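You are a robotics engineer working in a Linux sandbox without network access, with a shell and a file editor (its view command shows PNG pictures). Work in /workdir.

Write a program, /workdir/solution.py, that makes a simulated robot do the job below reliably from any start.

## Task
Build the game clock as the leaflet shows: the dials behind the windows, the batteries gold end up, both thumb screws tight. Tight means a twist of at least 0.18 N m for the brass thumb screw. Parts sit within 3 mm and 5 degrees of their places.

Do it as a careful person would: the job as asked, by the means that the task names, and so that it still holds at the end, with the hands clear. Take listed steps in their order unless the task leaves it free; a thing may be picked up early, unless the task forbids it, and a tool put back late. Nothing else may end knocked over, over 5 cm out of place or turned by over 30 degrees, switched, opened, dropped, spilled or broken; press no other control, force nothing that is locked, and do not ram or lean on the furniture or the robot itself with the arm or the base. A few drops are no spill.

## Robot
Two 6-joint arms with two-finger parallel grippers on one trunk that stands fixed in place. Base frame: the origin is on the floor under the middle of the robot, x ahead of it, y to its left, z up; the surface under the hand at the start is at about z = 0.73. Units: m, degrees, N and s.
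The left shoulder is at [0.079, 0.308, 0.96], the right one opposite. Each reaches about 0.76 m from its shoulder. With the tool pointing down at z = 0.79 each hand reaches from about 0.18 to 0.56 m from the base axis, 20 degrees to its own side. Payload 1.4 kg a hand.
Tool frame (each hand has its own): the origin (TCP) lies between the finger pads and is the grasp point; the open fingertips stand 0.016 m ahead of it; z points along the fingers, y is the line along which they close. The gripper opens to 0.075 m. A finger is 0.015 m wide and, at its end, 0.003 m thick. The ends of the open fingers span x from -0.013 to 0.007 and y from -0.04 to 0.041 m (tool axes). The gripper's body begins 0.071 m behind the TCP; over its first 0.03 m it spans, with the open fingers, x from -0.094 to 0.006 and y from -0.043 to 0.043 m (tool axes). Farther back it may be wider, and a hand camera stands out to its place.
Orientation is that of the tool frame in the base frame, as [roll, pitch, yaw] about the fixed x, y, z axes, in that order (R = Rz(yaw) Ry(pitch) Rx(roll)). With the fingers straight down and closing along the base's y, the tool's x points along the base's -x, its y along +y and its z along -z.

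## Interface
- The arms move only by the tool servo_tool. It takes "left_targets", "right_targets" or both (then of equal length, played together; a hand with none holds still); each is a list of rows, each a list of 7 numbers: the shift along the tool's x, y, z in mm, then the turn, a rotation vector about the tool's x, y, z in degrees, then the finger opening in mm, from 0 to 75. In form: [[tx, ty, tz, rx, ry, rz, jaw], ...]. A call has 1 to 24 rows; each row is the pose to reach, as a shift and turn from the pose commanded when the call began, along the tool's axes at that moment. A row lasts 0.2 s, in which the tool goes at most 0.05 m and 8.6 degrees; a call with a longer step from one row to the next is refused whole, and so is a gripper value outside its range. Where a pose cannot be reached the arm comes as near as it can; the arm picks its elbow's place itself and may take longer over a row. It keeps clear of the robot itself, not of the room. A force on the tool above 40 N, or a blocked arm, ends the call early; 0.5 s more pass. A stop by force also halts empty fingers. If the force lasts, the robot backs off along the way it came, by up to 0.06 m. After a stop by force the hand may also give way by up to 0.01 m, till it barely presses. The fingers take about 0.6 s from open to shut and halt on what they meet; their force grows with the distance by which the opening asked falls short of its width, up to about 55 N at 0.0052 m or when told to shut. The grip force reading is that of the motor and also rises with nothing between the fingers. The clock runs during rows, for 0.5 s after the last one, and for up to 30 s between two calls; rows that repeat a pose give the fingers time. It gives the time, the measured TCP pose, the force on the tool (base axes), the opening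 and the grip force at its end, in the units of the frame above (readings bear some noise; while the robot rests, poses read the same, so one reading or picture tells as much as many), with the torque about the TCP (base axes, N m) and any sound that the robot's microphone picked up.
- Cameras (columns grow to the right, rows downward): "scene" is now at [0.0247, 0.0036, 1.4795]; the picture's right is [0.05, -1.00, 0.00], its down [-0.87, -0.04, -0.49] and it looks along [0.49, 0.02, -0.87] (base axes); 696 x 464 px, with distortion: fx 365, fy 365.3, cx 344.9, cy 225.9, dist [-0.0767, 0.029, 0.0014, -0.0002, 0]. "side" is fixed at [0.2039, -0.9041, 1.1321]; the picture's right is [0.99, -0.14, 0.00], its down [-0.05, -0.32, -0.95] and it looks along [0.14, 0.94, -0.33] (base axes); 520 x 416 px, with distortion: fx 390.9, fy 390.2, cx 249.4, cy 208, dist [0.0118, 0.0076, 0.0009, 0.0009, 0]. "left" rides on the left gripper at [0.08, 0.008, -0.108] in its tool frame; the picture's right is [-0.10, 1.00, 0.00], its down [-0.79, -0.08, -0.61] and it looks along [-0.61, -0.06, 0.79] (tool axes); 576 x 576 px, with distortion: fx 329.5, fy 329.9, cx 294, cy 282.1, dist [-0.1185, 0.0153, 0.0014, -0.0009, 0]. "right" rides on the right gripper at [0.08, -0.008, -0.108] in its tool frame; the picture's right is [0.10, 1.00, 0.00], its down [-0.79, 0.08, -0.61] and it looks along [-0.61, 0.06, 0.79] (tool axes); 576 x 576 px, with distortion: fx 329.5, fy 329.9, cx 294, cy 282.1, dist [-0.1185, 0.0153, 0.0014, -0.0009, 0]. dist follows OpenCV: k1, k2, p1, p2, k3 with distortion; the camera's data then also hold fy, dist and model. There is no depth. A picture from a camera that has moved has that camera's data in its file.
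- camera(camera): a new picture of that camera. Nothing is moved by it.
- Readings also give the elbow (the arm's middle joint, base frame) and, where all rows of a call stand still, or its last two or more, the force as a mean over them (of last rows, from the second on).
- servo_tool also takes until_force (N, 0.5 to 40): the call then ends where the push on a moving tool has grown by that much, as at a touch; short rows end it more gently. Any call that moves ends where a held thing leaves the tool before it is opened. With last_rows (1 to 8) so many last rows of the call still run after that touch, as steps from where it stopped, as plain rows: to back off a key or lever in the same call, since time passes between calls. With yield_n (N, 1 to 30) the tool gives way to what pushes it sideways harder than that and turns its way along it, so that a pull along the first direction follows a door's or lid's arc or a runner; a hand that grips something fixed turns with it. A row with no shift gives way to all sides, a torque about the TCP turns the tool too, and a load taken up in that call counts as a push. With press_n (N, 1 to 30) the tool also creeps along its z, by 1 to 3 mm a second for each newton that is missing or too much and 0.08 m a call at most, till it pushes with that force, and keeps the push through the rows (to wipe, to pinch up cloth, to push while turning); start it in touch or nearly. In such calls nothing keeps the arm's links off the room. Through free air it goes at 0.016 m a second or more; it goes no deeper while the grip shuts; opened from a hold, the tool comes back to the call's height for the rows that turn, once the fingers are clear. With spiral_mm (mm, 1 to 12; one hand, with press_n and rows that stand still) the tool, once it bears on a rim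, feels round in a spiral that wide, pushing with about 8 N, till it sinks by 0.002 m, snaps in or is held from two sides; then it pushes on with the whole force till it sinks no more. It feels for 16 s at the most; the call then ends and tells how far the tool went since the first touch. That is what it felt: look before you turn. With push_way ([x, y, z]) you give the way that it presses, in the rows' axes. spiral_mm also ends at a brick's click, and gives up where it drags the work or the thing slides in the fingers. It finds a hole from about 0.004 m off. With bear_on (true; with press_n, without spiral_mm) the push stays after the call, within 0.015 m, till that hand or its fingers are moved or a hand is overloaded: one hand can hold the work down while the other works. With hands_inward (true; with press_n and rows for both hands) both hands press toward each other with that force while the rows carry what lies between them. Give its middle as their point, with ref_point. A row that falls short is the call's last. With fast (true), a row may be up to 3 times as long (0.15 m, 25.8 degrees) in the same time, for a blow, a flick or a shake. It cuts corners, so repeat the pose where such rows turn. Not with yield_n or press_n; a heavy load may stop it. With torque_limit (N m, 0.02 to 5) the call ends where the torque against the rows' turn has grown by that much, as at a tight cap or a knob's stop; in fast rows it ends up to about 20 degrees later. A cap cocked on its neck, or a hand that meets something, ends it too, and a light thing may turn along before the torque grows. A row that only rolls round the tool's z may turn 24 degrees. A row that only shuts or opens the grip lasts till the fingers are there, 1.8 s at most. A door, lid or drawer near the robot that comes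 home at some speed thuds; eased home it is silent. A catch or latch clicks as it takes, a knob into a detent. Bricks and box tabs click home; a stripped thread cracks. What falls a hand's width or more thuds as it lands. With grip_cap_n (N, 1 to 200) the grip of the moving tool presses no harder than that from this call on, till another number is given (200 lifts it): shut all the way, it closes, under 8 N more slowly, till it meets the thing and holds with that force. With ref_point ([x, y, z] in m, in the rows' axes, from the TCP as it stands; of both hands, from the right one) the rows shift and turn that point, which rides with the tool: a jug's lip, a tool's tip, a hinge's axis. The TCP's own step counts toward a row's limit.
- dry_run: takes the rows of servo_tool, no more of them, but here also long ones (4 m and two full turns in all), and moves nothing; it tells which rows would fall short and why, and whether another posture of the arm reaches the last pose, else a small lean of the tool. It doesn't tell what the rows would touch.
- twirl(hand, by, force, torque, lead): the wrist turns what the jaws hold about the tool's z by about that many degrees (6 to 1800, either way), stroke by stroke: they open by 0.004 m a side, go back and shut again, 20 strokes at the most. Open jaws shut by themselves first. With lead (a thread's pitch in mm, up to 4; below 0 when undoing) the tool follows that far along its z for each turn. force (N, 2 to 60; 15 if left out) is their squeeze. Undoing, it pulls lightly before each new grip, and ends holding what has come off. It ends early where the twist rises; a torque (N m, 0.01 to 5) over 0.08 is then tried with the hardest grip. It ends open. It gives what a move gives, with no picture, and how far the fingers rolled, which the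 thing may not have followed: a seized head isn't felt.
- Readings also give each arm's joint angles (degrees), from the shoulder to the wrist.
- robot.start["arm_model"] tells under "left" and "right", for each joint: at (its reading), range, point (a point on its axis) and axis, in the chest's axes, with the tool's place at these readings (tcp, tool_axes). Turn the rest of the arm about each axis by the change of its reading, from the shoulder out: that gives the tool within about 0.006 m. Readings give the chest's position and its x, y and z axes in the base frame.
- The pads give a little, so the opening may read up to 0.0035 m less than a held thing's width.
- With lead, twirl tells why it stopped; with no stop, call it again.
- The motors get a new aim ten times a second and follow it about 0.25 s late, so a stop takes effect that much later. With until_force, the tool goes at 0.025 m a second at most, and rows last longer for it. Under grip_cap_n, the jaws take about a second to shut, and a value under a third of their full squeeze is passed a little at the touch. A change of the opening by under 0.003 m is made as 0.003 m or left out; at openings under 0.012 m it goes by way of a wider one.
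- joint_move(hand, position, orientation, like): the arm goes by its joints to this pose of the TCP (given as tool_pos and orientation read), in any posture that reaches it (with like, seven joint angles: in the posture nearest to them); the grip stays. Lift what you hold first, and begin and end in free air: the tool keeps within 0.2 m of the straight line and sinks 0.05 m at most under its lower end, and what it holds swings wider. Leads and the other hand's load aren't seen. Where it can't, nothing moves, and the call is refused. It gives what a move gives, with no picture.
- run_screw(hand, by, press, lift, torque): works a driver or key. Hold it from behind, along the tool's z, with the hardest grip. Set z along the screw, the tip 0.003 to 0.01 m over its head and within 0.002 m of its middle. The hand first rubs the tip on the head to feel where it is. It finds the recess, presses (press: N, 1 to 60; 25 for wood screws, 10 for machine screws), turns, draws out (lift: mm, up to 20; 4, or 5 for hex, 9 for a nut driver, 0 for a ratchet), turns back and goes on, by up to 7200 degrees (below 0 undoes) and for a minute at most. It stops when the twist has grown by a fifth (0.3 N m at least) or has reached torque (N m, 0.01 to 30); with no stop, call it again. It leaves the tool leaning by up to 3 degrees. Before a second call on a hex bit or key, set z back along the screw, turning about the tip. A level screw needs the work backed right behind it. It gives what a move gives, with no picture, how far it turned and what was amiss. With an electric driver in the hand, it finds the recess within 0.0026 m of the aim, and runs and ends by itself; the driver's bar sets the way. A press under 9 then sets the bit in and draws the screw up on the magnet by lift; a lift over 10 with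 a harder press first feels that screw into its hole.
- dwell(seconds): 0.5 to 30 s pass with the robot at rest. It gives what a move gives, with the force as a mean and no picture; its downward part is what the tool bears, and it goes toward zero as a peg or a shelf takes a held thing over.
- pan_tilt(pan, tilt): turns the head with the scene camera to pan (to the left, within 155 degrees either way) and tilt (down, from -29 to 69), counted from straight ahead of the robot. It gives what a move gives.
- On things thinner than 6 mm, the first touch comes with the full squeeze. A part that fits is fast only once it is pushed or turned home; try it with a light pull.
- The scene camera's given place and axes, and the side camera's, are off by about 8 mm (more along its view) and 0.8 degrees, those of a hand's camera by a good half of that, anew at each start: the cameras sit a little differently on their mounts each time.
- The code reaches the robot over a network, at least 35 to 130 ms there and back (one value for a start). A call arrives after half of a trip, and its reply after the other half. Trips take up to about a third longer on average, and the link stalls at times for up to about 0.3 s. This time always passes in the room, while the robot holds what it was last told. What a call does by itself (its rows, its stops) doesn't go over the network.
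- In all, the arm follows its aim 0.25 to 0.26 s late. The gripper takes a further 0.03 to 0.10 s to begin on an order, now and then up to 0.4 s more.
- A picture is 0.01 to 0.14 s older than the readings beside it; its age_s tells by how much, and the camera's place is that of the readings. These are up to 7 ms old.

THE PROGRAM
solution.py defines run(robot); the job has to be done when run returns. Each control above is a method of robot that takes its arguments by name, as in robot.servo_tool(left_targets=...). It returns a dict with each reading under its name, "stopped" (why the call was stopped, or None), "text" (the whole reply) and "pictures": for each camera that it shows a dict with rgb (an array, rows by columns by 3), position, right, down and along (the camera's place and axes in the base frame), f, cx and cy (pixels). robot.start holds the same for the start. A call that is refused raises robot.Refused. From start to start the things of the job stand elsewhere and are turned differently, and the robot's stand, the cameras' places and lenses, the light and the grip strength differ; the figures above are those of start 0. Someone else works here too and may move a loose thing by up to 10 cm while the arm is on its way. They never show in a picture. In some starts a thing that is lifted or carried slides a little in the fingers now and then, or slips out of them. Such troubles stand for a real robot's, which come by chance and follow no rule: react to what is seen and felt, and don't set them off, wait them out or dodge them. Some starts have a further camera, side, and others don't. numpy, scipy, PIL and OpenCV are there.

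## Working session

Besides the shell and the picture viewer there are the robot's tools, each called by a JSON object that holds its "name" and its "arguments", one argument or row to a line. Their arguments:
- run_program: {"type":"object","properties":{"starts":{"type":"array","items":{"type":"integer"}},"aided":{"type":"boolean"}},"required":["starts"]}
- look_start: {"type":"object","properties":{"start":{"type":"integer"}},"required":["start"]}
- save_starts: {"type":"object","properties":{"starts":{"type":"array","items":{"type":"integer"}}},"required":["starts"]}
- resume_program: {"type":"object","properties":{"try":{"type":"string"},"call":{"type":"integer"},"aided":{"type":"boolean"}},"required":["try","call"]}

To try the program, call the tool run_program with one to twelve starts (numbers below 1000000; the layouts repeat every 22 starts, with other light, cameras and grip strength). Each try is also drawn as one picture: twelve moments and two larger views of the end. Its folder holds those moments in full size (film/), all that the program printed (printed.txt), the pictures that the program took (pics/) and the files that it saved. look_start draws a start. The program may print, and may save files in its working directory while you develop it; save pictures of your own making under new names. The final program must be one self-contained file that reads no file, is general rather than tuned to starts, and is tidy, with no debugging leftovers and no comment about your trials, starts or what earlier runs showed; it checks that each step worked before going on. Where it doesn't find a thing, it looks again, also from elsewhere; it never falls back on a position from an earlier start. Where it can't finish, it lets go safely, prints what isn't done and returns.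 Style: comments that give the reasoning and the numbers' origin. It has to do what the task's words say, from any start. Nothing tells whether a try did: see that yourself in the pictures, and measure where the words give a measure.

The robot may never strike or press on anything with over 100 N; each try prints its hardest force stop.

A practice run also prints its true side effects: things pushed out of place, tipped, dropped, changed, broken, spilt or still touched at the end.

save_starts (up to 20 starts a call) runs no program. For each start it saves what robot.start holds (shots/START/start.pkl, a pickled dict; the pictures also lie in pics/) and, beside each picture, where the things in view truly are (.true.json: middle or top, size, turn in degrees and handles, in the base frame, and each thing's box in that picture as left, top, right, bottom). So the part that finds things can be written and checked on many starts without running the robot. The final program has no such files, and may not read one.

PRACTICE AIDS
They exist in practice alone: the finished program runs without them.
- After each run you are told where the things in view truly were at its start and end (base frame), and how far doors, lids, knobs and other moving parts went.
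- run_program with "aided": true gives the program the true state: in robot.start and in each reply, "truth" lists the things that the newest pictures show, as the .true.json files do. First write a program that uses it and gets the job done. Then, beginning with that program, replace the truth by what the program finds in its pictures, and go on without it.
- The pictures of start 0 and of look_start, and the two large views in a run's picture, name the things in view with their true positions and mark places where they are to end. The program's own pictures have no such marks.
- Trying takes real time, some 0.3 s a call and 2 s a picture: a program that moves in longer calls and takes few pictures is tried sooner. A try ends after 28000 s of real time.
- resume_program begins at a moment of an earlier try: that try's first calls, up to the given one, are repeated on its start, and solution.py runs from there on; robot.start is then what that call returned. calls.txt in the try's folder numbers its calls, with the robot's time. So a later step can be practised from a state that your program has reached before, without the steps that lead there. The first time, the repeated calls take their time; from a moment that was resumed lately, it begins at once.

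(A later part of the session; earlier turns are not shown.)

```bash
cd /workdir; cat src/50_world.py src/55_ground.py
```

```text
# ---------------------------------------------------------------------------------- world

class Thing:
    """A part or a holder. Its pose counts from its parent: the base, an arm's tool or a thing."""

    def __init__(self, kind, slot, local):
        self.kind, self.shape, self.slots = kind, SHAPES[kind], slice(slot, slot + 6)
        self.local, self.parent = local, None
        self.belief = 0  # grows with each sighting, falls when it is missed in plain view
        self.facing = 0  # evidence that it is not turned end for end
        self.seen = -1  # the number of the last picture that showed it
        self.hidden = False  # the last picture could not tell
        self.play = None  # how it may have slid in the fingers or stuck above its seat (covariance)
        self.failures = []  # poses of the tool in which it could not be gripped

    def pose(self):
        if self.parent is None:
            return self.local
        return (self.parent.tool() if isinstance(self.parent, Arm) else self.parent.pose()) @ self.local

    def place(self, parent, T):
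        self.parent, self.local, self.play = parent, np.eye(4), None
        self.local = inv(self.pose()) @ T

    def root(self):
        """The arm that carries it, by itself or on something else; None if it stands."""
        return self.parent.root() if isinstance(self.parent, Thing) else self.parent

    def middle(self):
        return apply(self.pose(), self.shape.middle)


class Fit:
    """A shape fitted to a picture, with its pose in the camera; see View.align and View.check."""

    def __init__(self, *results):
        self.motion, self.matrix, self.vector, self.support, self.agree, self.spill, self.share = results
        self.pose = self.score = None


# Scores of fits run up to 1: one that needs no second thought, one that will do for a new
# thing, and one that will do for a thing where it was expected.
SURE, FRESH, GOOD = 0.8, 0.72, 0.62
UNIQUE = ("case", "closed case", "top", "pane holder")


class World:
    """All that is known: a Kalman filter over the arms' errors and the things' poses."""
    ROOM = 40  # things, with some to spare for false ones

    def __init__(self, start):
        self.arms = [Arm("left", 0, start), Arm("right", 36, start)]
        self.things, self.pictures = [], 0
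        self.case = None  # the one that is built on, once that is settled
        self.sought = set(SHAPES) - {"closed case"}  # the kinds that may lie on the table
        self.P = np.diag(np.r_[Arm.DOUBT, Arm.DOUBT, np.zeros(6 * self.ROOM)] ** 2)
        self.ground, self.rng = Ground(self.arms), np.random.default_rng(0)

    # -- the filter

    def sway(self, owner, camera=False):
        """The motion of a tool, a camera or a thing, in base axes, for each error."""
        M = np.zeros((6, len(self.P)))
        if isinstance(owner, Arm):
            M[:, owner.slots] = owner.sway(camera)
        elif owner is not None:
            M = self.sway(owner.parent)
            M[:, owner.slots] += adjoint(owner.pose())
        return M

    def update(self, H, matrix, vector):
        """Takes in information (matrix, vector) on the motion H @ errors."""
        PH = self.P @ H.T
        gain = PH @ np.linalg.inv(np.eye(len(H)) + matrix @ H @ PH)
        change = gain @ vector
        self.P -= gain @ matrix @ PH.T
        self.P = (self.P + self.P.T) / 2
        for arm in self.arms:
            arm.errors += change[arm.slots].reshape(6, 6)
        for thing in self.things:
            thing.local = thing.local @ nudge(change[thing.slots])

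    def moved(self, arm, travel):
        """Forgets an arm's drift after so much joint travel; it holds for about 30 degrees."""
        keep = np.exp(-travel / (30 * DEG))
        drift = np.arange(18, 24) + arm.slots.start
        arm.errors[3] *= keep
        self.P[drift] *= keep
        self.P[:, drift] *= keep
        self.P[drift, drift] += (1 - keep ** 2) * Arm.DOUBT[18:24] ** 2

    def doubt(self, thing, covariance, frame=None):
        """A covariance of motions in this frame, or about a thing's middle, in the thing's axes."""
        A = adjoint(inv(thing.pose()) @ (pose(p=thing.middle()) if frame is None else frame))
        return A @ covariance @ A.T

    def unsettle(self, thing, covariance, frame=None):
        self.P[thing.slots, thing.slots] += self.doubt(thing, covariance, frame)

    def attach(self, thing, parent):
        """Gives a thing a new parent where it is, and carries the errors over."""
        T = thing.pose()
        H = adjoint(inv(T)) @ (self.sway(thing) - self.sway(parent))
        self.P[thing.slots] = H @ self.P
        self.P[:, thing.slots] = self.P @ H.T
        thing.place(parent, T)

    def reset(self, thing, T, covariance, parent=None, frame=None):
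        """Starts a thing's estimate anew at pose T."""
        thing.place(parent, T)
        self.P[thing.slots] = self.P[:, thing.slots] = 0
        self.unsettle(thing, covariance, frame)

    def add(self, kind, T, covariance, parent=None):
        used = {thing.slots.start for thing in self.things}
        thing = Thing(kind, min(set(range(72, len(self.P), 6)) - used), T)
        self.things.append(thing)
        self.reset(thing, T, covariance, parent)
        return thing

    def forget(self, thing):
        for child in self.children(thing):
            self.forget(child)
        self.things.remove(thing)

    def children(self, parent):
        return [thing for thing in self.things if thing.parent is parent]

    def named(self, *kinds):
        return sorted((t for t in self.things if t.kind in kinds), key=lambda t: -t.belief)

    def obstacles(self, *without):
        """(shape, pose) of everything that is not in a hand."""
        return [(t.shape, t.pose()) for t in self.things if t.root() not in without + tuple(self.arms)
                and t not in without and t.parent not in without]

    # -- pictures

    def scene(self, arm, without=None):
        """What can hide something from an arm's camera, in that camera's axes."""
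        back = inv(arm.camera())
        return [(t.shape, back @ t.pose()) for t in self.things if t is not without and t.kind != "pane"]

    def other_arm(self, arm):
        """The pixels that the other arm covers in this arm's picture."""
        other = next(a for a in self.arms if a is not arm)
        frames = other.frames()
        centres, radii = arm_spheres(frames)
        seen = apply(inv(arm.camera()), np.vstack([apply(frames[-1], hand_points(other.width)), centres]))
        mask, pixels = np.zeros(arm.lens.size[::-1], np.uint8), arm.lens.project(seen)
        sizes = (np.r_[HAND_RADII, radii] + 3 * MM) * arm.lens.f[0] / np.maximum(seen[:, 2], 0.02)
        for pixel, size in zip(pixels[seen[:, 2] > 0.02], sizes[seen[:, 2] > 0.02]):
            cv2.circle(mask, pixel.round().astype(int).tolist(), int(size) + 1, 1, -1)
        return mask > 0

    def gauge(self, arm, view):
        """Finds the camera's place on its mount from the fingertips, when table is behind them."""
        T = inv(arm.eye())
        if sum(abs(width - arm.width) < 0.02 for width in arm.gauged) >= 2 or self.children(arm):
            return
        pixels = arm.lens.project(apply(T, arm.finger_marks(T)[0]))
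        behind = lookup(view.colours, pixels[:, None] + grid((-20, 0, 20), (-25, -10)))
        if np.mean(behind == COLOURS.index("table")) < 0.65 or \
                np.mean(np.isin(behind, (COLOURS.index("table"), COLOURS.index("dark")))) < 0.97:
            return
        H = adjoint(inv(arm.tool())) @ (self.sway(arm) - self.sway(arm, True))
        found = view.align(arm.finger_marks, T, H @ self.P @ H.T + spread(0.05, 0.02), self.rng)
        if found and found[3] > 0.8:
            self.update(H, *found[1:3])
            arm.gauged.append(arm.width)

    def trial(self, arm, view, shape, T, prior, others):
        """Fits a shape near pose T (base frame) to a picture. None if the picture can't tell."""
        T = inv(arm.camera()) @ T
        found = view.align(lambda at: view.marks(shape, at, others), T, prior, self.rng)
        if found is None:
            return None
        fit = Fit(*found, *view.check(shape, T @ nudge(found[0]), others))
        fit.pose = T @ nudge(fit.motion)
        fit.score = fit.support - 2 * max(fit.spill - 0.02, 0) - max(0.55 - fit.agree, 0)
        fit.score -= max(fit.motion @ np.linalg.solve(prior, fit.motion) - 20, 0) / 40
        return fit

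    def relation(self, arm, thing):
        """The motion of a thing against an arm's camera, in its own axes, for each error."""
        return adjoint(inv(thing.pose())) @ (self.sway(thing) - self.sway(arm, True))

    def sight(self, arm, view, thing, extra=0):
        H = self.relation(arm, thing)
        others = self.scene(arm, thing)
        fit = self.trial(arm, view, thing.shape, thing.pose(), H @ self.P @ H.T + spread(0.05, 0.02) + extra, others)
        self.note(arm, view, thing.kind, fit, "old")  # DEV
        return fit

    def accept(self, arm, thing, fit):
        """Takes in a fit's edges, unless they contradict what has been learnt since it began."""
        H, now = self.relation(arm, thing), gap(thing.pose(), arm.camera() @ fit.pose)
        vector = fit.vector + fit.matrix @ (now - fit.motion)
        prior = H @ self.P @ H.T + spread(0.05, 0.02)
        motion = np.linalg.solve(fit.matrix + np.linalg.inv(prior), vector)
        if motion @ np.linalg.solve(prior, motion) + (motion - now) @ fit.matrix @ (motion - now) > 40:
            return False
        self.update(H, fit.matrix, vector)
        thing.seen, thing.belief = self.pictures, min(thing.belief + 1, 4)
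        return True

    def turn_over(self, arm, view, case):
        """The case fits its outline either way round; its windows and wells tell which is right."""
        others = self.scene(arm, case)
        for sign, turned in ((1, np.eye(4)), (-1, HALF_TURN)):
            T = inv(arm.camera()) @ case.pose() @ turned
            points, across, step, plain = view.marks(case.shape, T, others)
            x, y, z = points.T / MM
            # The windows' rims, and the wells and the edge of the block that they are in.
            own = (y < -36.5) | (np.abs(z - 74) < 0.5) & (y > 5) & (y < 28) & (np.abs(x) > 12)
            if own.any():
                pixels, normals, _ = view.slopes(T, points[own], across[own])
                strength = view.crossings(pixels, normals, step[own], plain[own], 1.5)[1].max(1)
                case.facing += sign * np.sum(strength - 0.25) / 20
        if case.facing < 0:
            case.facing *= -1
            self.flip(case)

    def slacks(self, kind, T, view, blob):
        """The doubts about a new thing's pose, each with its handicap. It lies flat on the
        table, or else it leans or stands on another thing that it touches."""
        tilt = 2 if kind == "screw" else 0.3 if kind in ROUND else 0.1
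        yield 0, spread((30, 30, 0.15 + tilt / 5), (tilt, tilt, 10))
        points = apply(T, SHAPES[kind].body)
        beside = lookup(view.labels, blob[::len(blob) // 300 + 1, None] + grid((-4, 4), (-4, 4)))
        if kind in PINCHES and kind != "case" and (np.mean(beside == COLOURS.index("pine")) > 0.03 or any(
                t.shape.distance(apply(inv(t.pose()), points)).min() < 3 * MM
                for t in self.children(None) if t.kind != kind and t.shape.radius > 0.04)):
            yield 0.12, spread((30, 30, 6), (12, 12, 10))

    def unexplained(self, arm, view, margin=3):
        """A picture's labels without the things that are known to be there."""
        labels = view.labels.copy()
        for thing in self.things:
            if thing.kind != "pane" and (thing.seen == self.pictures or thing.root() or thing.hidden):
                labels[view.outline(thing.shape, inv(arm.camera()) @ thing.pose(), margin)] = UNSEEN
        return labels

    def blobs(self, arm, labels, colour):
        """The pixels of each patch of a colour that has a part's size and stands on the table."""
        mask = cv2.morphologyEx((labels == COLOURS.index(colour)).astype(np.uint8), cv2.MORPH_OPEN, np.ones((2, 2)))
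        count, blobs, boxes, _ = cv2.connectedComponentsWithStats(mask)
        for i in 1 + np.argsort(-boxes[1:count, 4])[:10]:
            left, top, width, height, area = boxes[i]
            window = np.s_[max(top - 6, 0):top + height + 6, max(left - 6, 0):left + width + 6]
            inside = (blobs[window] == i).astype(np.uint8)
            rim = labels[window][cv2.dilate(inside, np.ones((11, 11))) > cv2.dilate(inside, np.ones((5, 5)))]
            # Pictures of the parts on the leaflet have white all round; a tab has its movement.
            ground = np.isin(rim, [COLOURS.index(c) for c in ("table", "dark")[:1 + (colour == "red")]])
            blob = np.argwhere(inside)[:, ::-1] + (window[1].start, window[0].start)
            way = arm.camera()[:3, :3] @ arm.lens.rays(blob.mean(0))[0]
            depth = (TABLE + 0.03 - arm.camera()[2, 3]) / min(way[2], -1e-3)
            size = area * (depth / arm.lens.f[0] / MM) ** 2
            if area >= 14 and ground.mean() > 0.12 and depth * norm(way) < 0.75 and \
                    SIZES[colour][0] < size < SIZES[colour][1]:
                yield blob

    def discover(self, arm, view, colour, doubtful):
        """Tries the kinds that this colour stands for on each blob that nothing explains.

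        doubtful: the fits of known things that were only fair; a new guess has to beat them.
        """
        kinds = [kind for kind in SIGNS[colour] if kind in self.sought]
        labels = self.unexplained(arm, view)
        for blob in self.blobs(arm, labels, colour) if kinds else ():
            if np.mean(lookup(labels, blob) == UNSEEN) > 0.5:
                continue
            # The usual way of lying comes first, unless another fits clearly better.
            guesses = sorted(((score * (0.85 if n else 1), T, kind, n)
                              for kind in kinds for n, rest in enumerate(RESTING[kind])
                              for score, T in view.guess(kind, rest, colour, blob, labels, arm.camera(), self.rng)),
                             key=lambda guess: -guess[0])
            best = None
            for score, T, kind, lie in guesses[:4]:
                if score < max(0.3 * len(blob), 0.7 * guesses[0][0]):
                    break
                shape = SHAPES[kind]
                rivals = [t for t in self.children(None) if t.seen < self.pictures and t.kind in SIGNS[colour]
                          and norm(t.middle() - apply(T, shape.middle)) < 0.025 + 0.3 * shape.radius
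                          and (t is not self.case or t.kind == kind)]
                others = [(t.shape, inv(arm.camera()) @ t.pose()) for t in self.things
                          if t.kind != "pane" and t not in rivals and t.parent not in rivals]
                for handicap, slack in self.slacks(kind, T, view, blob):
                    fit = self.trial(arm, view, shape, T, self.pinned(arm, shape, T, slack), others)
                    self.note(arm, view, kind, fit, f"new{lie} {handicap}")  # DEV
                    if fit and fit.share > (0.75 if colour == "pine" else 0.4) and \
                            not self.collides(shape, arm.camera() @ fit.pose):
                        fit.score -= handicap + 0.08 * (lie > 0) + 0.3 * max(0.9 - fit.share, 0)
                        if best is None or fit.score > best[0].score:
                            best = fit, kind, T, slack, rivals
            if best and best[0].score > max([FRESH] + [doubtful[t].score + 0.05 for t in best[4] if t in doubtful]):
                thing = self.admit(arm, *best)
                labels[view.outline(thing.shape, inv(arm.camera()) @ thing.pose(), 3)] = UNSEEN

    def pinned(self, arm, shape, T, slack):
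        """The doubt about a guess, in its own axes: its blob fixes it across the line of sight."""
        middle, slots = apply(T, shape.middle), np.s_[arm.slots, arm.slots]
        A, H = adjoint(inv(T) @ pose(p=middle)), adjoint(inv(T)) @ arm.sway(True)
        sideways = adjoint(inv(pose(swing(Z, middle - arm.camera()[:3, 3]), middle)) @ T)[:2]
        sideways /= 2 * MM + 0.04 * shape.radius
        return np.linalg.inv(np.linalg.inv(A @ slack @ A.T + H @ self.P[slots] @ H.T) + sideways.T @ sideways)

    def collides(self, shape, T):
        inner = apply(T, shape.skin - shape.normal * 3 * MM)
        return any(np.mean(t.shape.distance(apply(inv(t.pose()), inner)) < 0) > 0.15
                   for t in self.things if t.seen == self.pictures)

    def admit(self, arm, fit, kind, T, slack, rivals):
        """Takes in a new sighting. If that kind is missed near by, it is the same thing, moved."""
        gone = [t for t in self.children(None) if t.seen < self.pictures and t.kind == kind and
                (kind in UNIQUE or not t.hidden) and norm(t.middle() - apply(T, SHAPES[kind].middle)) < 0.13]
        thing = next((t for t in rivals + gone if t.kind == kind), None)
        if thing is None:
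            if len(self.things) > self.ROOM - 3:
                self.forget(min(self.children(None), key=lambda t: t.belief))
            thing = self.add(kind, T, slack)
            if kind == "pane holder" and "pane" in self.sought:
                # The pane stands 15 mm deep in the slot, which leaves it a little play.
                self.add("pane", shifted(T, 5 * MM * Z), spread((0.6, 0.6, 0.1), (0.8, 0.8, 0.2)), thing)
        else:
            backward = T[:3, 0] @ thing.pose()[:3, 0] < 0
            self.reset(thing, T, slack)
        self.accept(arm, thing, fit)
        if thing in rivals + gone and backward and kind in UNIQUE:
            self.flip(thing)
        for rival in rivals:
            if rival is not thing:
                self.forget(rival)
        return thing

    def flip(self, thing):
        """Turns a thing's estimate end for end."""
        A = adjoint(HALF_TURN)
        thing.local = thing.local @ HALF_TURN
        self.P[thing.slots] = A @ self.P[thing.slots]
        self.P[:, thing.slots] = self.P[:, thing.slots] @ A.T

    def digest(self, arm, picture):
        """Takes in a picture of an arm's camera, made where the arm now stands."""
        self.pictures += 1
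        view = View(picture, arm.lens, arm.exposure)
        arm.exposure = view.exposure
        self.gauge(arm, view)
        view.hide(arm.mask(arm.width, 3 if arm.gauged else 18) | self.other_arm(arm))
        # What shows whole and plainly fixes the camera first; the rest is then sought closely.
        doubtful = {}
        for share in (0.75, 0.15):
            for thing in sorted(self.things, key=lambda t: (t.kind == "pane", -t.shape.radius)):
                if thing.seen < self.pictures and (share > 0.5 or thing in doubtful):
                    fit = self.sight(arm, view, thing)
                    thing.hidden = fit is None or fit.share < 0.5
                    if fit and not (fit.share > share and fit.score > SURE and self.accept(arm, thing, fit)):
                        doubtful[thing] = fit
        for thing, fit in doubtful.items():
            if thing.play is not None and thing.seen < self.pictures:
                wider = self.sight(arm, view, thing, thing.play)
                if wider and wider.score > max(fit.score + 0.1, GOOD):
                    self.P[thing.slots, thing.slots] += thing.play
                    doubtful[thing] = wider
        for colour in SIGNS:
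            self.discover(arm, view, colour, doubtful)
        for thing, fit in doubtful.items():
            if thing in self.things and thing.seen < self.pictures:
                if fit.share > 0.4 and fit.score > GOOD:
                    self.accept(arm, thing, fit)
                elif fit.share > 0.6 and fit.agree < 0.2 and (
                        not isinstance(thing.parent, Thing) or thing.parent.seen == self.pictures):
                    thing.belief = max(thing.belief - 2, 0)
        for thing in self.named("case"):
            if thing.seen == self.pictures and not self.children(thing):
                self.turn_over(arm, view, thing)
        for thing in self.children(None):
            if thing.belief <= 0 and thing is not self.case:
                self.forget(thing)
        self.ground.record(self.unexplained(arm, view, 5), arm.lens, arm.camera(),
                           [t for t in self.children(None) if t.seen == self.pictures])
        return view

    def note(self, *a):  # DEV
        pass  # DEV
class Ground:
    """A map of the table in 1 cm cells: where its top was seen, and where something unknown."""
    CELL, CORNER, SIZE = 0.01, np.array([-0.2, -1.2]), (140, 240)

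    def __init__(self, arms):
        cells = self.CORNER + grid(*map(np.arange, self.SIZE)) * self.CELL
        self.points = np.c_[cells, np.full(len(cells), TABLE)]
        self.reach = np.min([norm(cells - arm.base[:2, 3]) for arm in arms], 0).reshape(self.SIZE)
        self.bare, self.strange, self.under = np.zeros((3, *self.SIZE), np.uint8)
        # Where the arms stand at the start, and round their feet, there is no wall.
        self.stood = np.zeros(self.SIZE, bool)
        for arm in arms:
            for centre, radius in [*zip(*arm_spheres(arm.frames())), (arm.base[:3, 3], 0.15),
                                   (arm.camera()[:3, 3], 0.02), (arm.tool()[:3, 3], 0.04)]:
                self.stood |= (norm(cells - centre[:2]) < radius + 0.02).reshape(self.SIZE)
        self.settle()

    def record(self, labels, lens, camera, things):
        """labels: a picture's, with the known things blanked. things: those just seen."""
        seen = apply(inv(camera), self.points)
        label = np.where(norm(seen) < 0.8, lookup(labels, lens.project(seen)), UNSEEN).reshape(self.SIZE)
        self.bare |= label == COLOURS.index("table")
        self.strange += (label != COLOURS.index("table")) & (label != UNSEEN) & (self.strange < 2)
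        for thing in things:
            cells = (apply(thing.pose(), thing.shape.body)[:, 1::-1] - self.CORNER[::-1]) / self.CELL
            cv2.fillConvexPoly(self.under, cv2.convexHull(cells.round().astype(np.int32)), 1)
        self.settle()

    def settle(self):
        """Works out how far each cell lies inside the table, from walls and from the unknown.

        A room is convex, so there is no wall within the hull of all that is known to be free.
        The leaflet stands behind the parts, 0.3 m high. So beyond the near half metre, a low
        hand keeps to where table or a part was seen, or to gaps in that under 9 cm wide.
        """
        def hull(mask):
            filled = np.zeros(self.SIZE, np.uint8)
            if mask.any():
                cv2.fillConvexPoly(filled, cv2.convexHull(cv2.findNonZero(mask)), 1)
            return filled

        def opened(mask, size):
            return cv2.morphologyEx(mask.astype(np.uint8), cv2.MORPH_OPEN, np.ones((size, size)))

        top, unknown = hull(opened(self.bare, 3)), 1 - (self.bare | self.under)
        tall = cv2.dilate(opened(unknown, 9), np.ones((5, 5))) & unknown & (self.reach > 0.52)
        self.inside, self.room, self.free, self.apart = (
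            cv2.distanceTransform(a, cv2.DIST_L2, 5) * self.CELL - self.CELL
            for a in (top, hull(top | self.stood), 1 - tall, 1 - opened(unknown, 3)))

    def at(self, layer, points):
        return lookup(layer, (points[..., 1::-1] - self.CORNER[::-1]) / self.CELL)
```

```bash
cd /workdir; cat src/60_motion.py src/65_looking.py
```

```text
# ----------------------------------------------------------------------------- collisions

def shut_hand():
    """The hand as spheres (x, y, z, radius) in the tool frame, the fingers as points; and the
    side to which each moves when the hand opens."""
    points = []
    for z in np.array([16, 12, 8, 4, 0, -6, -12, -20, -28, -35, -46, -52, -62]) * MM:
        far, thick = finger(z)
        count = int((FINGER_NEAR - far) / (5 * MM if z > -0.015 else 10 * MM)) + 2
        points.append(grid(np.linspace(far, FINGER_NEAR, count), (-thick, -1e-6, 1e-6, thick), [z], [0]))
    # Body, motor, and the camera on its stalk; each a few mm larger than it is.
    body = grid(np.linspace(-82, -5, 5), np.linspace(-36, 36, 5), [-85], [17])
    rest = [(-44, 0, -110, 37), (-44, 0, -140, 37), (-44, 0, -166, 42), (-85, 0, -100, 17),
            (90, 0, -120, 25), (55, 0, -125, 18), (20, 0, -120, 20)]
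    spheres = np.vstack(points + [body * MM, np.array(rest) * MM])
    return spheres[:, :3], spheres[:, 3], np.outer(np.sign(spheres[:, 1]) * (spheres[:, 3] == 0), Y)


HAND, HAND_RADII, HAND_SIDES = shut_hand()


def hand_points(width):
    return HAND + np.multiply.outer(np.divide(width, 2), HAND_SIDES)


def arm_spheres(frames):
    """The motor that stands out from the wrist, then upper arm and forearm, as spheres:
    centres (..., n, 3) and radii."""
    joints = [F[..., :3, 3] for F in frames]
    share = np.linspace(0, 1, 6)[:, None]
    links = [joints[j][..., None, :] * (1 - share) + joints[j + 1][..., None, :] * share for j in (1, 2)]
    centres = np.concatenate([apply(frames[4], [(0.072, 0, 0)])] + links, -2)
    return centres, np.r_[0.042, np.tile(np.linspace(0.048, 0.056, 6), 2)]


def nearest(points, radii, scene, cap):
    """For each row of spheres (n, m, 3): its least distance from (shape, pose) pairs, up to cap."""
    least = np.full(len(points), cap)
    for shape, T in scene:
        rows, cols = np.nonzero(norm(points - apply(T, shape.middle)) < shape.radius + radii + cap)
        local = apply(inv(T), points[rows, cols])
        near = (np.abs(local - shape.middle) - (shape.high - shape.middle)).max(-1) < radii[cols] + cap
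        np.minimum.at(least, rows[near], shape.distance(local[near]) - radii[cols[near]])
    return least


# The slab that the arms stand on and their feet, as far out as dry_run finds the robot's body.
STAND = Shape([box("dark", (-300, 160), (-520, 520), (700, 905))]
              + both(lambda s: [rod("dark", 105, (905, 1000), (60, s * 300))]))


class Hand:
    """Moves one arm, and knows what is in its way."""
    # Friction holds each joint back by about this much; both ways are learnt as it moves.
    BAND = np.array([0.25, 0.8, 0.55, 0.5, 0.45, 0.35]) * DEG
    STIFFNESS = np.array([80, 80, 80, 30, 10, 10.0])  # N m / rad, from the sag under the case

    def __init__(self, robot, world, arm):
        self.robot, self.world, self.arm = robot, world, arm
        self.other = next(a for a in world.arms if a is not arm)
        self.lag = np.array([-self.BAND, self.BAND])
        self.jaw, self.load, self.home = arm.width, 0.0, arm.q.copy()
        self.span = 0.0  # the opening that was read when it gripped what it holds
        self.sync()

    def held(self):
        return next(iter(self.world.children(self.arm)), None)

    def lost_hold(self):
        """The fingers have closed further, to under half: what they held is gone."""
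        return self.held() is not None and self.arm.width < self.span / 2

    # -- what is in the way

    def spheres(self, arm, q, width, carried=None):
        frames = arm.frames(q)
        load = apply(carried[1], carried[0].body) if carried else np.zeros((0, 3))
        centres, radii = arm_spheres(frames)
        points = apply(frames[-1], hand_points(width)), apply(frames[-1], load), centres
        return np.concatenate(points, -2), np.r_[HAND_RADII, np.zeros(len(load)), radii]

    def clearance(self, q, width=None, carried=None, scene=None, cap=0.03, alone=False):
        """The least distance from the surroundings, up to cap, at each of the postures q.

        carried: (shape, pose in the tool) of what the hand holds. scene: (shape, pose) pairs.
        alone: as if the other arm were parked.
        """
        world = self.world
        if scene is None:
            scene = world.obstacles()
        points, radii = self.spheres(self.arm, q, self.jaw if width is None else width, carried)
        height = points[..., 2] - TABLE - radii
        aside = np.maximum(world.ground.at(world.ground.free, points) - radii, height - 0.3)
        walls = world.ground.at(world.ground.room, points) - radii
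        # The fingertips may come as near to the table as a low part needs them to.
        least = np.minimum(np.min([height + 3 * MM * (radii == 0), aside, walls], (0, 2)),
                           nearest(points, radii, scene, cap))
        least = np.minimum(least, nearest(points[:, :-12:3], radii[:-12:3], [(STAND, np.eye(4))], cap))
        if not alone:
            theirs, sizes = self.spheres(self.other, self.other.q, self.other.width)
            # Every fifth point will do, with 15 mm to spare.
            a, b = (np.flatnonzero((r > 0) | (np.arange(len(r)) % 5 == 0)) for r in (radii, sizes))
            apart = norm(points[:, a, None] - theirs[b]) - radii[a, None] - sizes[b] - 0.015
            least = np.minimum(least, apart.min((1, 2)))
        return np.where(room(q) > 0, least, -1)

    def burden(self):
        thing = self.held()
        return thing and (thing.shape, thing.local)

    # -- moving

    def take(self, reply):
        """Takes in the readings of a reply."""
        for arm in self.world.arms:
            before = arm.q
            arm.read(reply)
            self.world.moved(arm, norm(arm.q - before))
        self.reply = reply
        self.log("read", reply)  # DEV

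    def sync(self):
        """Commands the pose that is read. Rows count from the command, which is never told."""
        # Close to its own body the robot refuses; a posture a little nearer to home will do.
        for share in (0, 0.05, 0.15, 0.4):
            self.aim, self.push = self.arm.q + share * (self.home - self.arm.q), np.zeros(6)
            T = chain(self.arm.base, self.aim)[-1]
            angles = Rotation.from_matrix(T[:3, :3]).as_euler("xyz", degrees=True)
            try:
                return self.take(self.robot.joint_move(hand=self.arm.name, position=T[:3, 3].tolist(),
                                                       orientation=angles.tolist()))
            except self.robot.Refused:
                continue
        raise Trouble(f"the {self.arm.name} arm is stuck")

    def send(self, aims, **options):
        """Commands these joint angles in turn, a row each, as poses of the tool."""
        rows = [self.aim]
        for aim in aims:
            step = gap(*chain(self.arm.base, np.array([rows[-1], aim]))[-1])
            count = int(max(norm(step[:3]) / 0.04, norm(step[3:]) / (7.5 * DEG))) + 1
            rows += list(np.linspace(rows[-1], aim, count + 1)[1:])
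        for first in range(0, len(rows) - 1, 24):
            part = np.array(rows[first:first + 25])
            poses = chain(self.arm.base, part)[-1]
            targets = np.c_[gap(poses[0], poses[1:]) / np.repeat((MM, DEG), 3),
                            np.full(len(part) - 1, min(self.jaw / MM, 75))]
            self.aim = part[-1]
            try:
                self.take(self.robot.servo_tool(**{self.arm.name + "_targets": targets.tolist()}, **options))
                reason = self.reply["stopped"] or "out of reach" * ("out of reach" in self.reply["text"])
            except self.robot.Refused as refusal:
                reason = str(refusal)
            if reason:
                self.sync()
                raise Stopped(f"the {self.arm.name} arm was stopped: {reason}")

    def follow(self, path, free=True, **options):
        """Takes the motors along a path, aiming ahead by friction's lag and the load's sag.

        Returns how far the joints ended short. In free air the lags are corrected by that.
        """
        path, pushes, last = np.array(path), [], self.arm.q
        if room(path).min() < -DEG:
            raise Trouble(f"a move is out of the {self.arm.name} arm's reach")
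        for q in path:
            self.push = np.clip(self.push + (q - last) / (0.1 * DEG), -1, 1)
            pushes.append(self.push)
            last = q
        frames = chain(self.arm.base, path)
        sag = levers(frames, frames[-1][:, :3, 3], -Z * self.load) / self.STIFFNESS
        lags = self.lag.mean(0) + np.array(pushes) * np.diff(self.lag, axis=0) / 2
        # The shoulder's friction grows with its load: by half of the usual for each 0.25 m.
        lags[:, 1] *= 0.3 + 0.6 * self.arm.lever(path)[:, 1]
        aims = path - sag + lags
        self.send(list(aims) + [aims[-1]], **options)
        short = path[-1] - self.arm.q
        self.arm.side = np.where(np.abs(self.push) > 0.99, self.push, self.arm.side)
        if free:
            self.learn(short)
        self.log("follow", path[-1], self.aim, self.push, self.arm.q, self.load, free)  # DEV
        return short

    def learn(self, short, gain=0.35):
        self.lag += gain * np.clip(short, -DEG, DEG) * (np.outer((-1, 1), self.push) > 0.99)

    def grip(self, width, **options):
        """Opens or shuts the fingers; the arm keeps its aim."""
        if abs(width - self.jaw) > 0.5 * MM:
            self.jaw = width
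            self.send([self.aim] * 3, **options)

    def straight(self, start, end, step=4 * MM):
        """Motor angles along a straight line of the tool, between two true poses."""
        way = gap(start, end)
        count = int(max(norm(way[:3]) / step, norm(way[3:]) / (step * 5))) + 1
        return self.arm.angles(start @ nudge(np.outer(np.arange(1, count + 1) / count, way)), self.arm.side)

    def glide(self, end, step=6 * MM, free=True):
        """Moves the tool straight to a true pose."""
        return self.follow(self.straight(self.arm.tool(), end, step), free)

    def raised(self, q, lift):
        """A posture with the hand about so much higher: straight up if possible, else by
        leaning the upper arm back, which always is."""
        T = self.arm.tool(q)
        inward = unit((self.arm.base[:3, 3] - T[:3, 3]) * (1, 1, 0))
        for slant in (0, 0.5, 1):
            higher = self.arm.angles(shifted(T, lift * (Z + slant * inward)))
            if room(higher) > 2 * DEG:
                return higher
        return q - np.eye(6)[1] * lift / norm((T[:3, 3] - self.arm.base[:3, 3])[:2])

    def route(self, start, goal, carried):
        """Corner postures of a free way between two postures, or None.

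        If it can, the way keeps 25 mm clear, except near its ends, where it may begin as tight
        as the ends themselves; and it passes above the tallest part (0.11 m), since someone
        may have moved one.
        """
        ends = self.clearance(np.array([start, goal]), carried=carried)
        tips = self.arm.tool(np.array([start, goal]))[:, :3, 3]
        known = {}

        def clear(a, b, floor, margin):
            q = np.linspace(a, b, int(np.abs(b - a).max() / (2.5 * DEG)) + 3)
            away = self.arm.tool(q)[:, None, :3, 3] - tips
            if ((away[..., 2] < 0.8 * norm(away[..., :2]) - 0.02).all(1) & (away[:, 0, 2] + tips[0, 2] < floor)).any():
                return False
            if (key := a.tobytes() + b.tobytes()) not in known:
                known[key] = self.clearance(q, carried=carried)
            need = np.minimum((np.minimum(ends, 0.4 * margin) + 8 * margin * norm(away)).min(1), margin)
            return (known[key] > need - 2 * MM).all()

        lifts = (0, 0.04, 0.09, 0.14, 0.2)
        ups, downs = ([self.raised(q, lift) if lift else q for lift in lifts] for q in (start, goal))
        for rule in ((TABLE + 0.13, 0.025), (TABLE + 0.13, 0.012), (0, 0.012), (0, 0.006)):
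            for i, j in sorted(np.ndindex(5, 5), key=lambda ij: sum(ij) + 0.1 * max(ij)):
                corners = [start, ups[i], downs[j], goal]
                if all(clear(*corners[k:k + 2], *rule) for k in (1, 0, 2)):
                    return corners[1 + (i == 0):3] + [goal] * (j > 0)
        return None

    def travel(self, goal):
        """Goes to a posture by a free way, easing into each corner."""
        if room(goal) < 0:
            raise Trouble(f"a place is out of the {self.arm.name} arm's reach")
        corners = self.route(self.arm.q, goal, self.burden())
        if corners is None:
            raise Trouble(f"the {self.arm.name} arm finds no free way")
        path = [self.arm.q]
        for corner in corners:
            poses = self.arm.tool(np.linspace(path[-1], corner, 9))
            steps = gap(poses[:-1], poses[1:])
            pace = 0.6 if self.load > 3 else 1
            count = int(max(norm(steps[:, :3]).sum() / 0.03, norm(steps[:, 3:]).sum() / (6 * DEG)) / pace) + 3
            ease = np.interp(np.arange(1, count + 1), np.arange(count + 1), np.r_[0, np.cumsum(
                np.minimum(np.minimum(np.arange(1, count + 1), np.arange(count, 0, -1)), 3))])
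            path += list(path[-1] + np.outer(ease / ease[-1], corner - path[-1]))
        if np.abs(self.follow(path[1:])).max() > 4 * DEG:
            self.sync()
            raise Trouble(f"the {self.arm.name} arm did not get where it was sent")

    def rise(self, lift):
        """Backs off upward, as the hand came."""
        self.follow(np.linspace(self.arm.q, self.raised(self.arm.q, lift), int(lift / 0.01) + 2)[1:], free=False)

    def park(self):
        """Takes the arm out of the way: drawn in, high, and as far to its side as there is room."""
        rests = np.array([(np.sign(self.arm.base[1, 3]) * aside, -15, 5, -10, 0, 0)
                          for aside in (45, 30, 15, 0)]) * DEG
        rest = rests[np.argmax(self.clearance(rests, carried=self.burden(), alone=True) > 0.025)]
        if np.abs(self.arm.q - rest).max() > 5 * DEG:
            self.travel(rest)

    def look(self):
        picture = self.robot.camera(camera=self.arm.name)["pictures"][self.arm.name]
        self.log("look", picture)  # DEV
        return self.world.digest(self.arm, picture)

    def log(self, *a):  # DEV
        pass  # DEV
# -------------------------------------------------------------------------------- looking

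class Scout:
    """Chooses where to look from, out of a pool of postures whose camera faces downward."""

    def __init__(self, world, hands):
        self.world, self.hands, self.pool = world, hands, {}
        for hand in hands:
            # Swing, shoulder, elbow, the hand's pitch, its lean and its roll.
            q = world.rng.uniform((-100, -25, -65, -70, -50, -112), (100, 85, 60, 30, 50, 112), (20000, 6)) * DEG
            q[:, 3] -= q[:, 1] + q[:, 2]
            T = hand.arm.tool(q)
            x, y, z = T[:, :3, 3].T
            self.pool[hand] = q[(room(q) > 5 * DEG) & (x > 0.15) & (z > TABLE + 0.06) & (z < TABLE + 0.42) &
                                (np.hypot(x - hand.arm.base[0, 3], y - hand.arm.base[1, 3]) > 0.18) &
                                ((T @ hand.arm.eye())[:, 2, 2] < -0.3)]
        ground = world.ground
        cells = ground.points.reshape(*ground.SIZE, 3)[::3, ::3]
        self.spots = cells[(ground.reach[::3, ::3] < 0.85) & (cells[..., 0] > 0.1)] + 0.015 * Z
        self.covered = np.zeros(len(self.spots))

    def postures(self, hand):
        """Those of the pool that keep wrist and camera off the walls."""
        ground, q = self.world.ground, self.pool[hand]
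        frames = hand.arm.frames(q)
        points = np.stack([frames[3], frames[-1], frames[-1] @ hand.arm.eye()])[..., :3, 3]
        return q[ground.at(ground.room, points).min(0) > 0.08]

    def quality(self, hand, q, points, scene=None):
        """How well points show from postures: 1 from 0.3 m straight above, 0 if not at all."""
        arm = hand.arm
        cameras = arm.tool(q) @ arm.eye()
        seen = apply(inv(cameras), points)
        shows = ~lookup(cv2.dilate(arm.mask(hand.jaw, 15).astype(np.uint8), np.ones((41, 41))) > 0,
                        arm.lens.project(seen))
        for camera, rays, clear in zip(cameras, seen, shows) if scene else ():
            rays = rays[clear]
            depth = cast([(shape, inv(camera) @ T) for shape, T in scene], rays / rays[:, 2:])[0]
            clear[clear] = depth > rays[:, 2]
        distance = norm(seen)
        steep = np.clip((cameras[:, None, 2, 3] - points[:, 2]) / distance * 1.4, 0, 1)
        return shows * steep * 0.3 / np.maximum(distance, 0.15)

    def go(self, hand, q, scores, floor, clearance=0.025):
        """Takes a hand to the best of these postures that it can get to. Returns that one."""
        order = np.argsort(-scores)[:40]
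        order = order[scores[order] > 0]
        if not len(order):
            return None
        low = hand.spheres(hand.arm, q[order], hand.jaw)
        fine = (low[0][..., 2] - low[1]).min(1) > TABLE + floor
        fine &= hand.clearance(q[order], carried=hand.burden()) > clearance
        for i in order[fine][:4]:
            if hand.route(hand.arm.q, q[i], hand.burden()):
                hand.travel(q[i])
                return q[i]
        return None

    def forget(self, point, radius):
        """Takes the table round a point as not yet seen."""
        self.covered[norm((self.spots - point)[:, :2]) < radius] = 0

    def sweep(self, hand, worth=1.0):
        """Takes the picture that shows the most of the table not yet seen. Returns its gain."""
        world, ground = self.world, self.world.ground
        beyond = (ground.at(ground.inside, self.spots) < 0) * ground.at(ground.strange, self.spots)
        # Where no table shows and no part is known, there is something to be made out.
        riddle = (ground.at(ground.apart, self.spots) < 0.01) & (ground.at(ground.inside, self.spots) > 0.02) & \
            (ground.at(ground.reach, self.spots) < 0.72)
        want = worth * (0.25 ** (self.covered + beyond) + 2 * riddle * 0.6 ** self.covered)
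        q = world.rng.permutation(self.postures(hand))[:1000]
        # Until all is known, the hand stays well above the tallest part.
        q = q[hand.arm.tool(q)[:, 2, 3] > TABLE + 0.19]
        effort = 1 + 0.1 * np.abs(q - hand.arm.q).max(1)
        q = q[np.argsort(-(np.minimum(self.quality(hand, q, self.spots), 1) ** 2 @ want) / effort)[:40]]
        tall = [(t.shape, t.pose()) for t in world.named("case", "movement")]
        gains = np.minimum(self.quality(hand, q, self.spots, tall), 1) ** 2
        if self.go(hand, q, gains @ want / (1 + 0.1 * np.abs(q - hand.arm.q).max(1)), 0.16) is None:
            return 0
        hand.look()
        gain = np.minimum(self.quality(hand, hand.arm.q[None], self.spots, tall)[0], 1) ** 2
        self.covered += gain
        return gain @ want

    def inspect(self, hand, thing, distance=0.2, rate=None):
        """Looks at a thing from near by, from another side than the last time if possible."""
        world, arm = self.world, hand.arm
        points = apply(thing.pose(), thing.shape.skin[::len(thing.shape.skin) // 25])
        q = self.postures(hand)
        way = (arm.tool(q) @ arm.eye())[:, :3, 3] - thing.middle()
        near = np.exp(-(np.log(norm(way) / (distance + 0.6 * thing.shape.radius)) / 0.45) ** 2)
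        near *= rate(unit(way)) if rate else np.clip(
            angle_between(way, arm.camera()[:3, 3] - thing.middle()) / (35 * DEG), 0.3, 1) * unit(way)[:, 2] ** 0.5
        order = np.argsort(-np.nan_to_num(near) * (self.quality(hand, q, points[::4]) > 0).mean(1) ** 3)[:40]
        others = [(t.shape, t.pose()) for t in world.things if t is not thing and t.kind != "pane"]
        share = (self.quality(hand, q[order], points, others) > 0).mean(1)
        scores = near[order] * share ** 3 * (share > 0.5) / (1 + 0.1 * np.abs(q[order] - arm.q).max(1))
        if self.go(hand, q[order], scores, 0.03) is None:
            return False
        hand.look()
        return thing.seen == world.pictures
```

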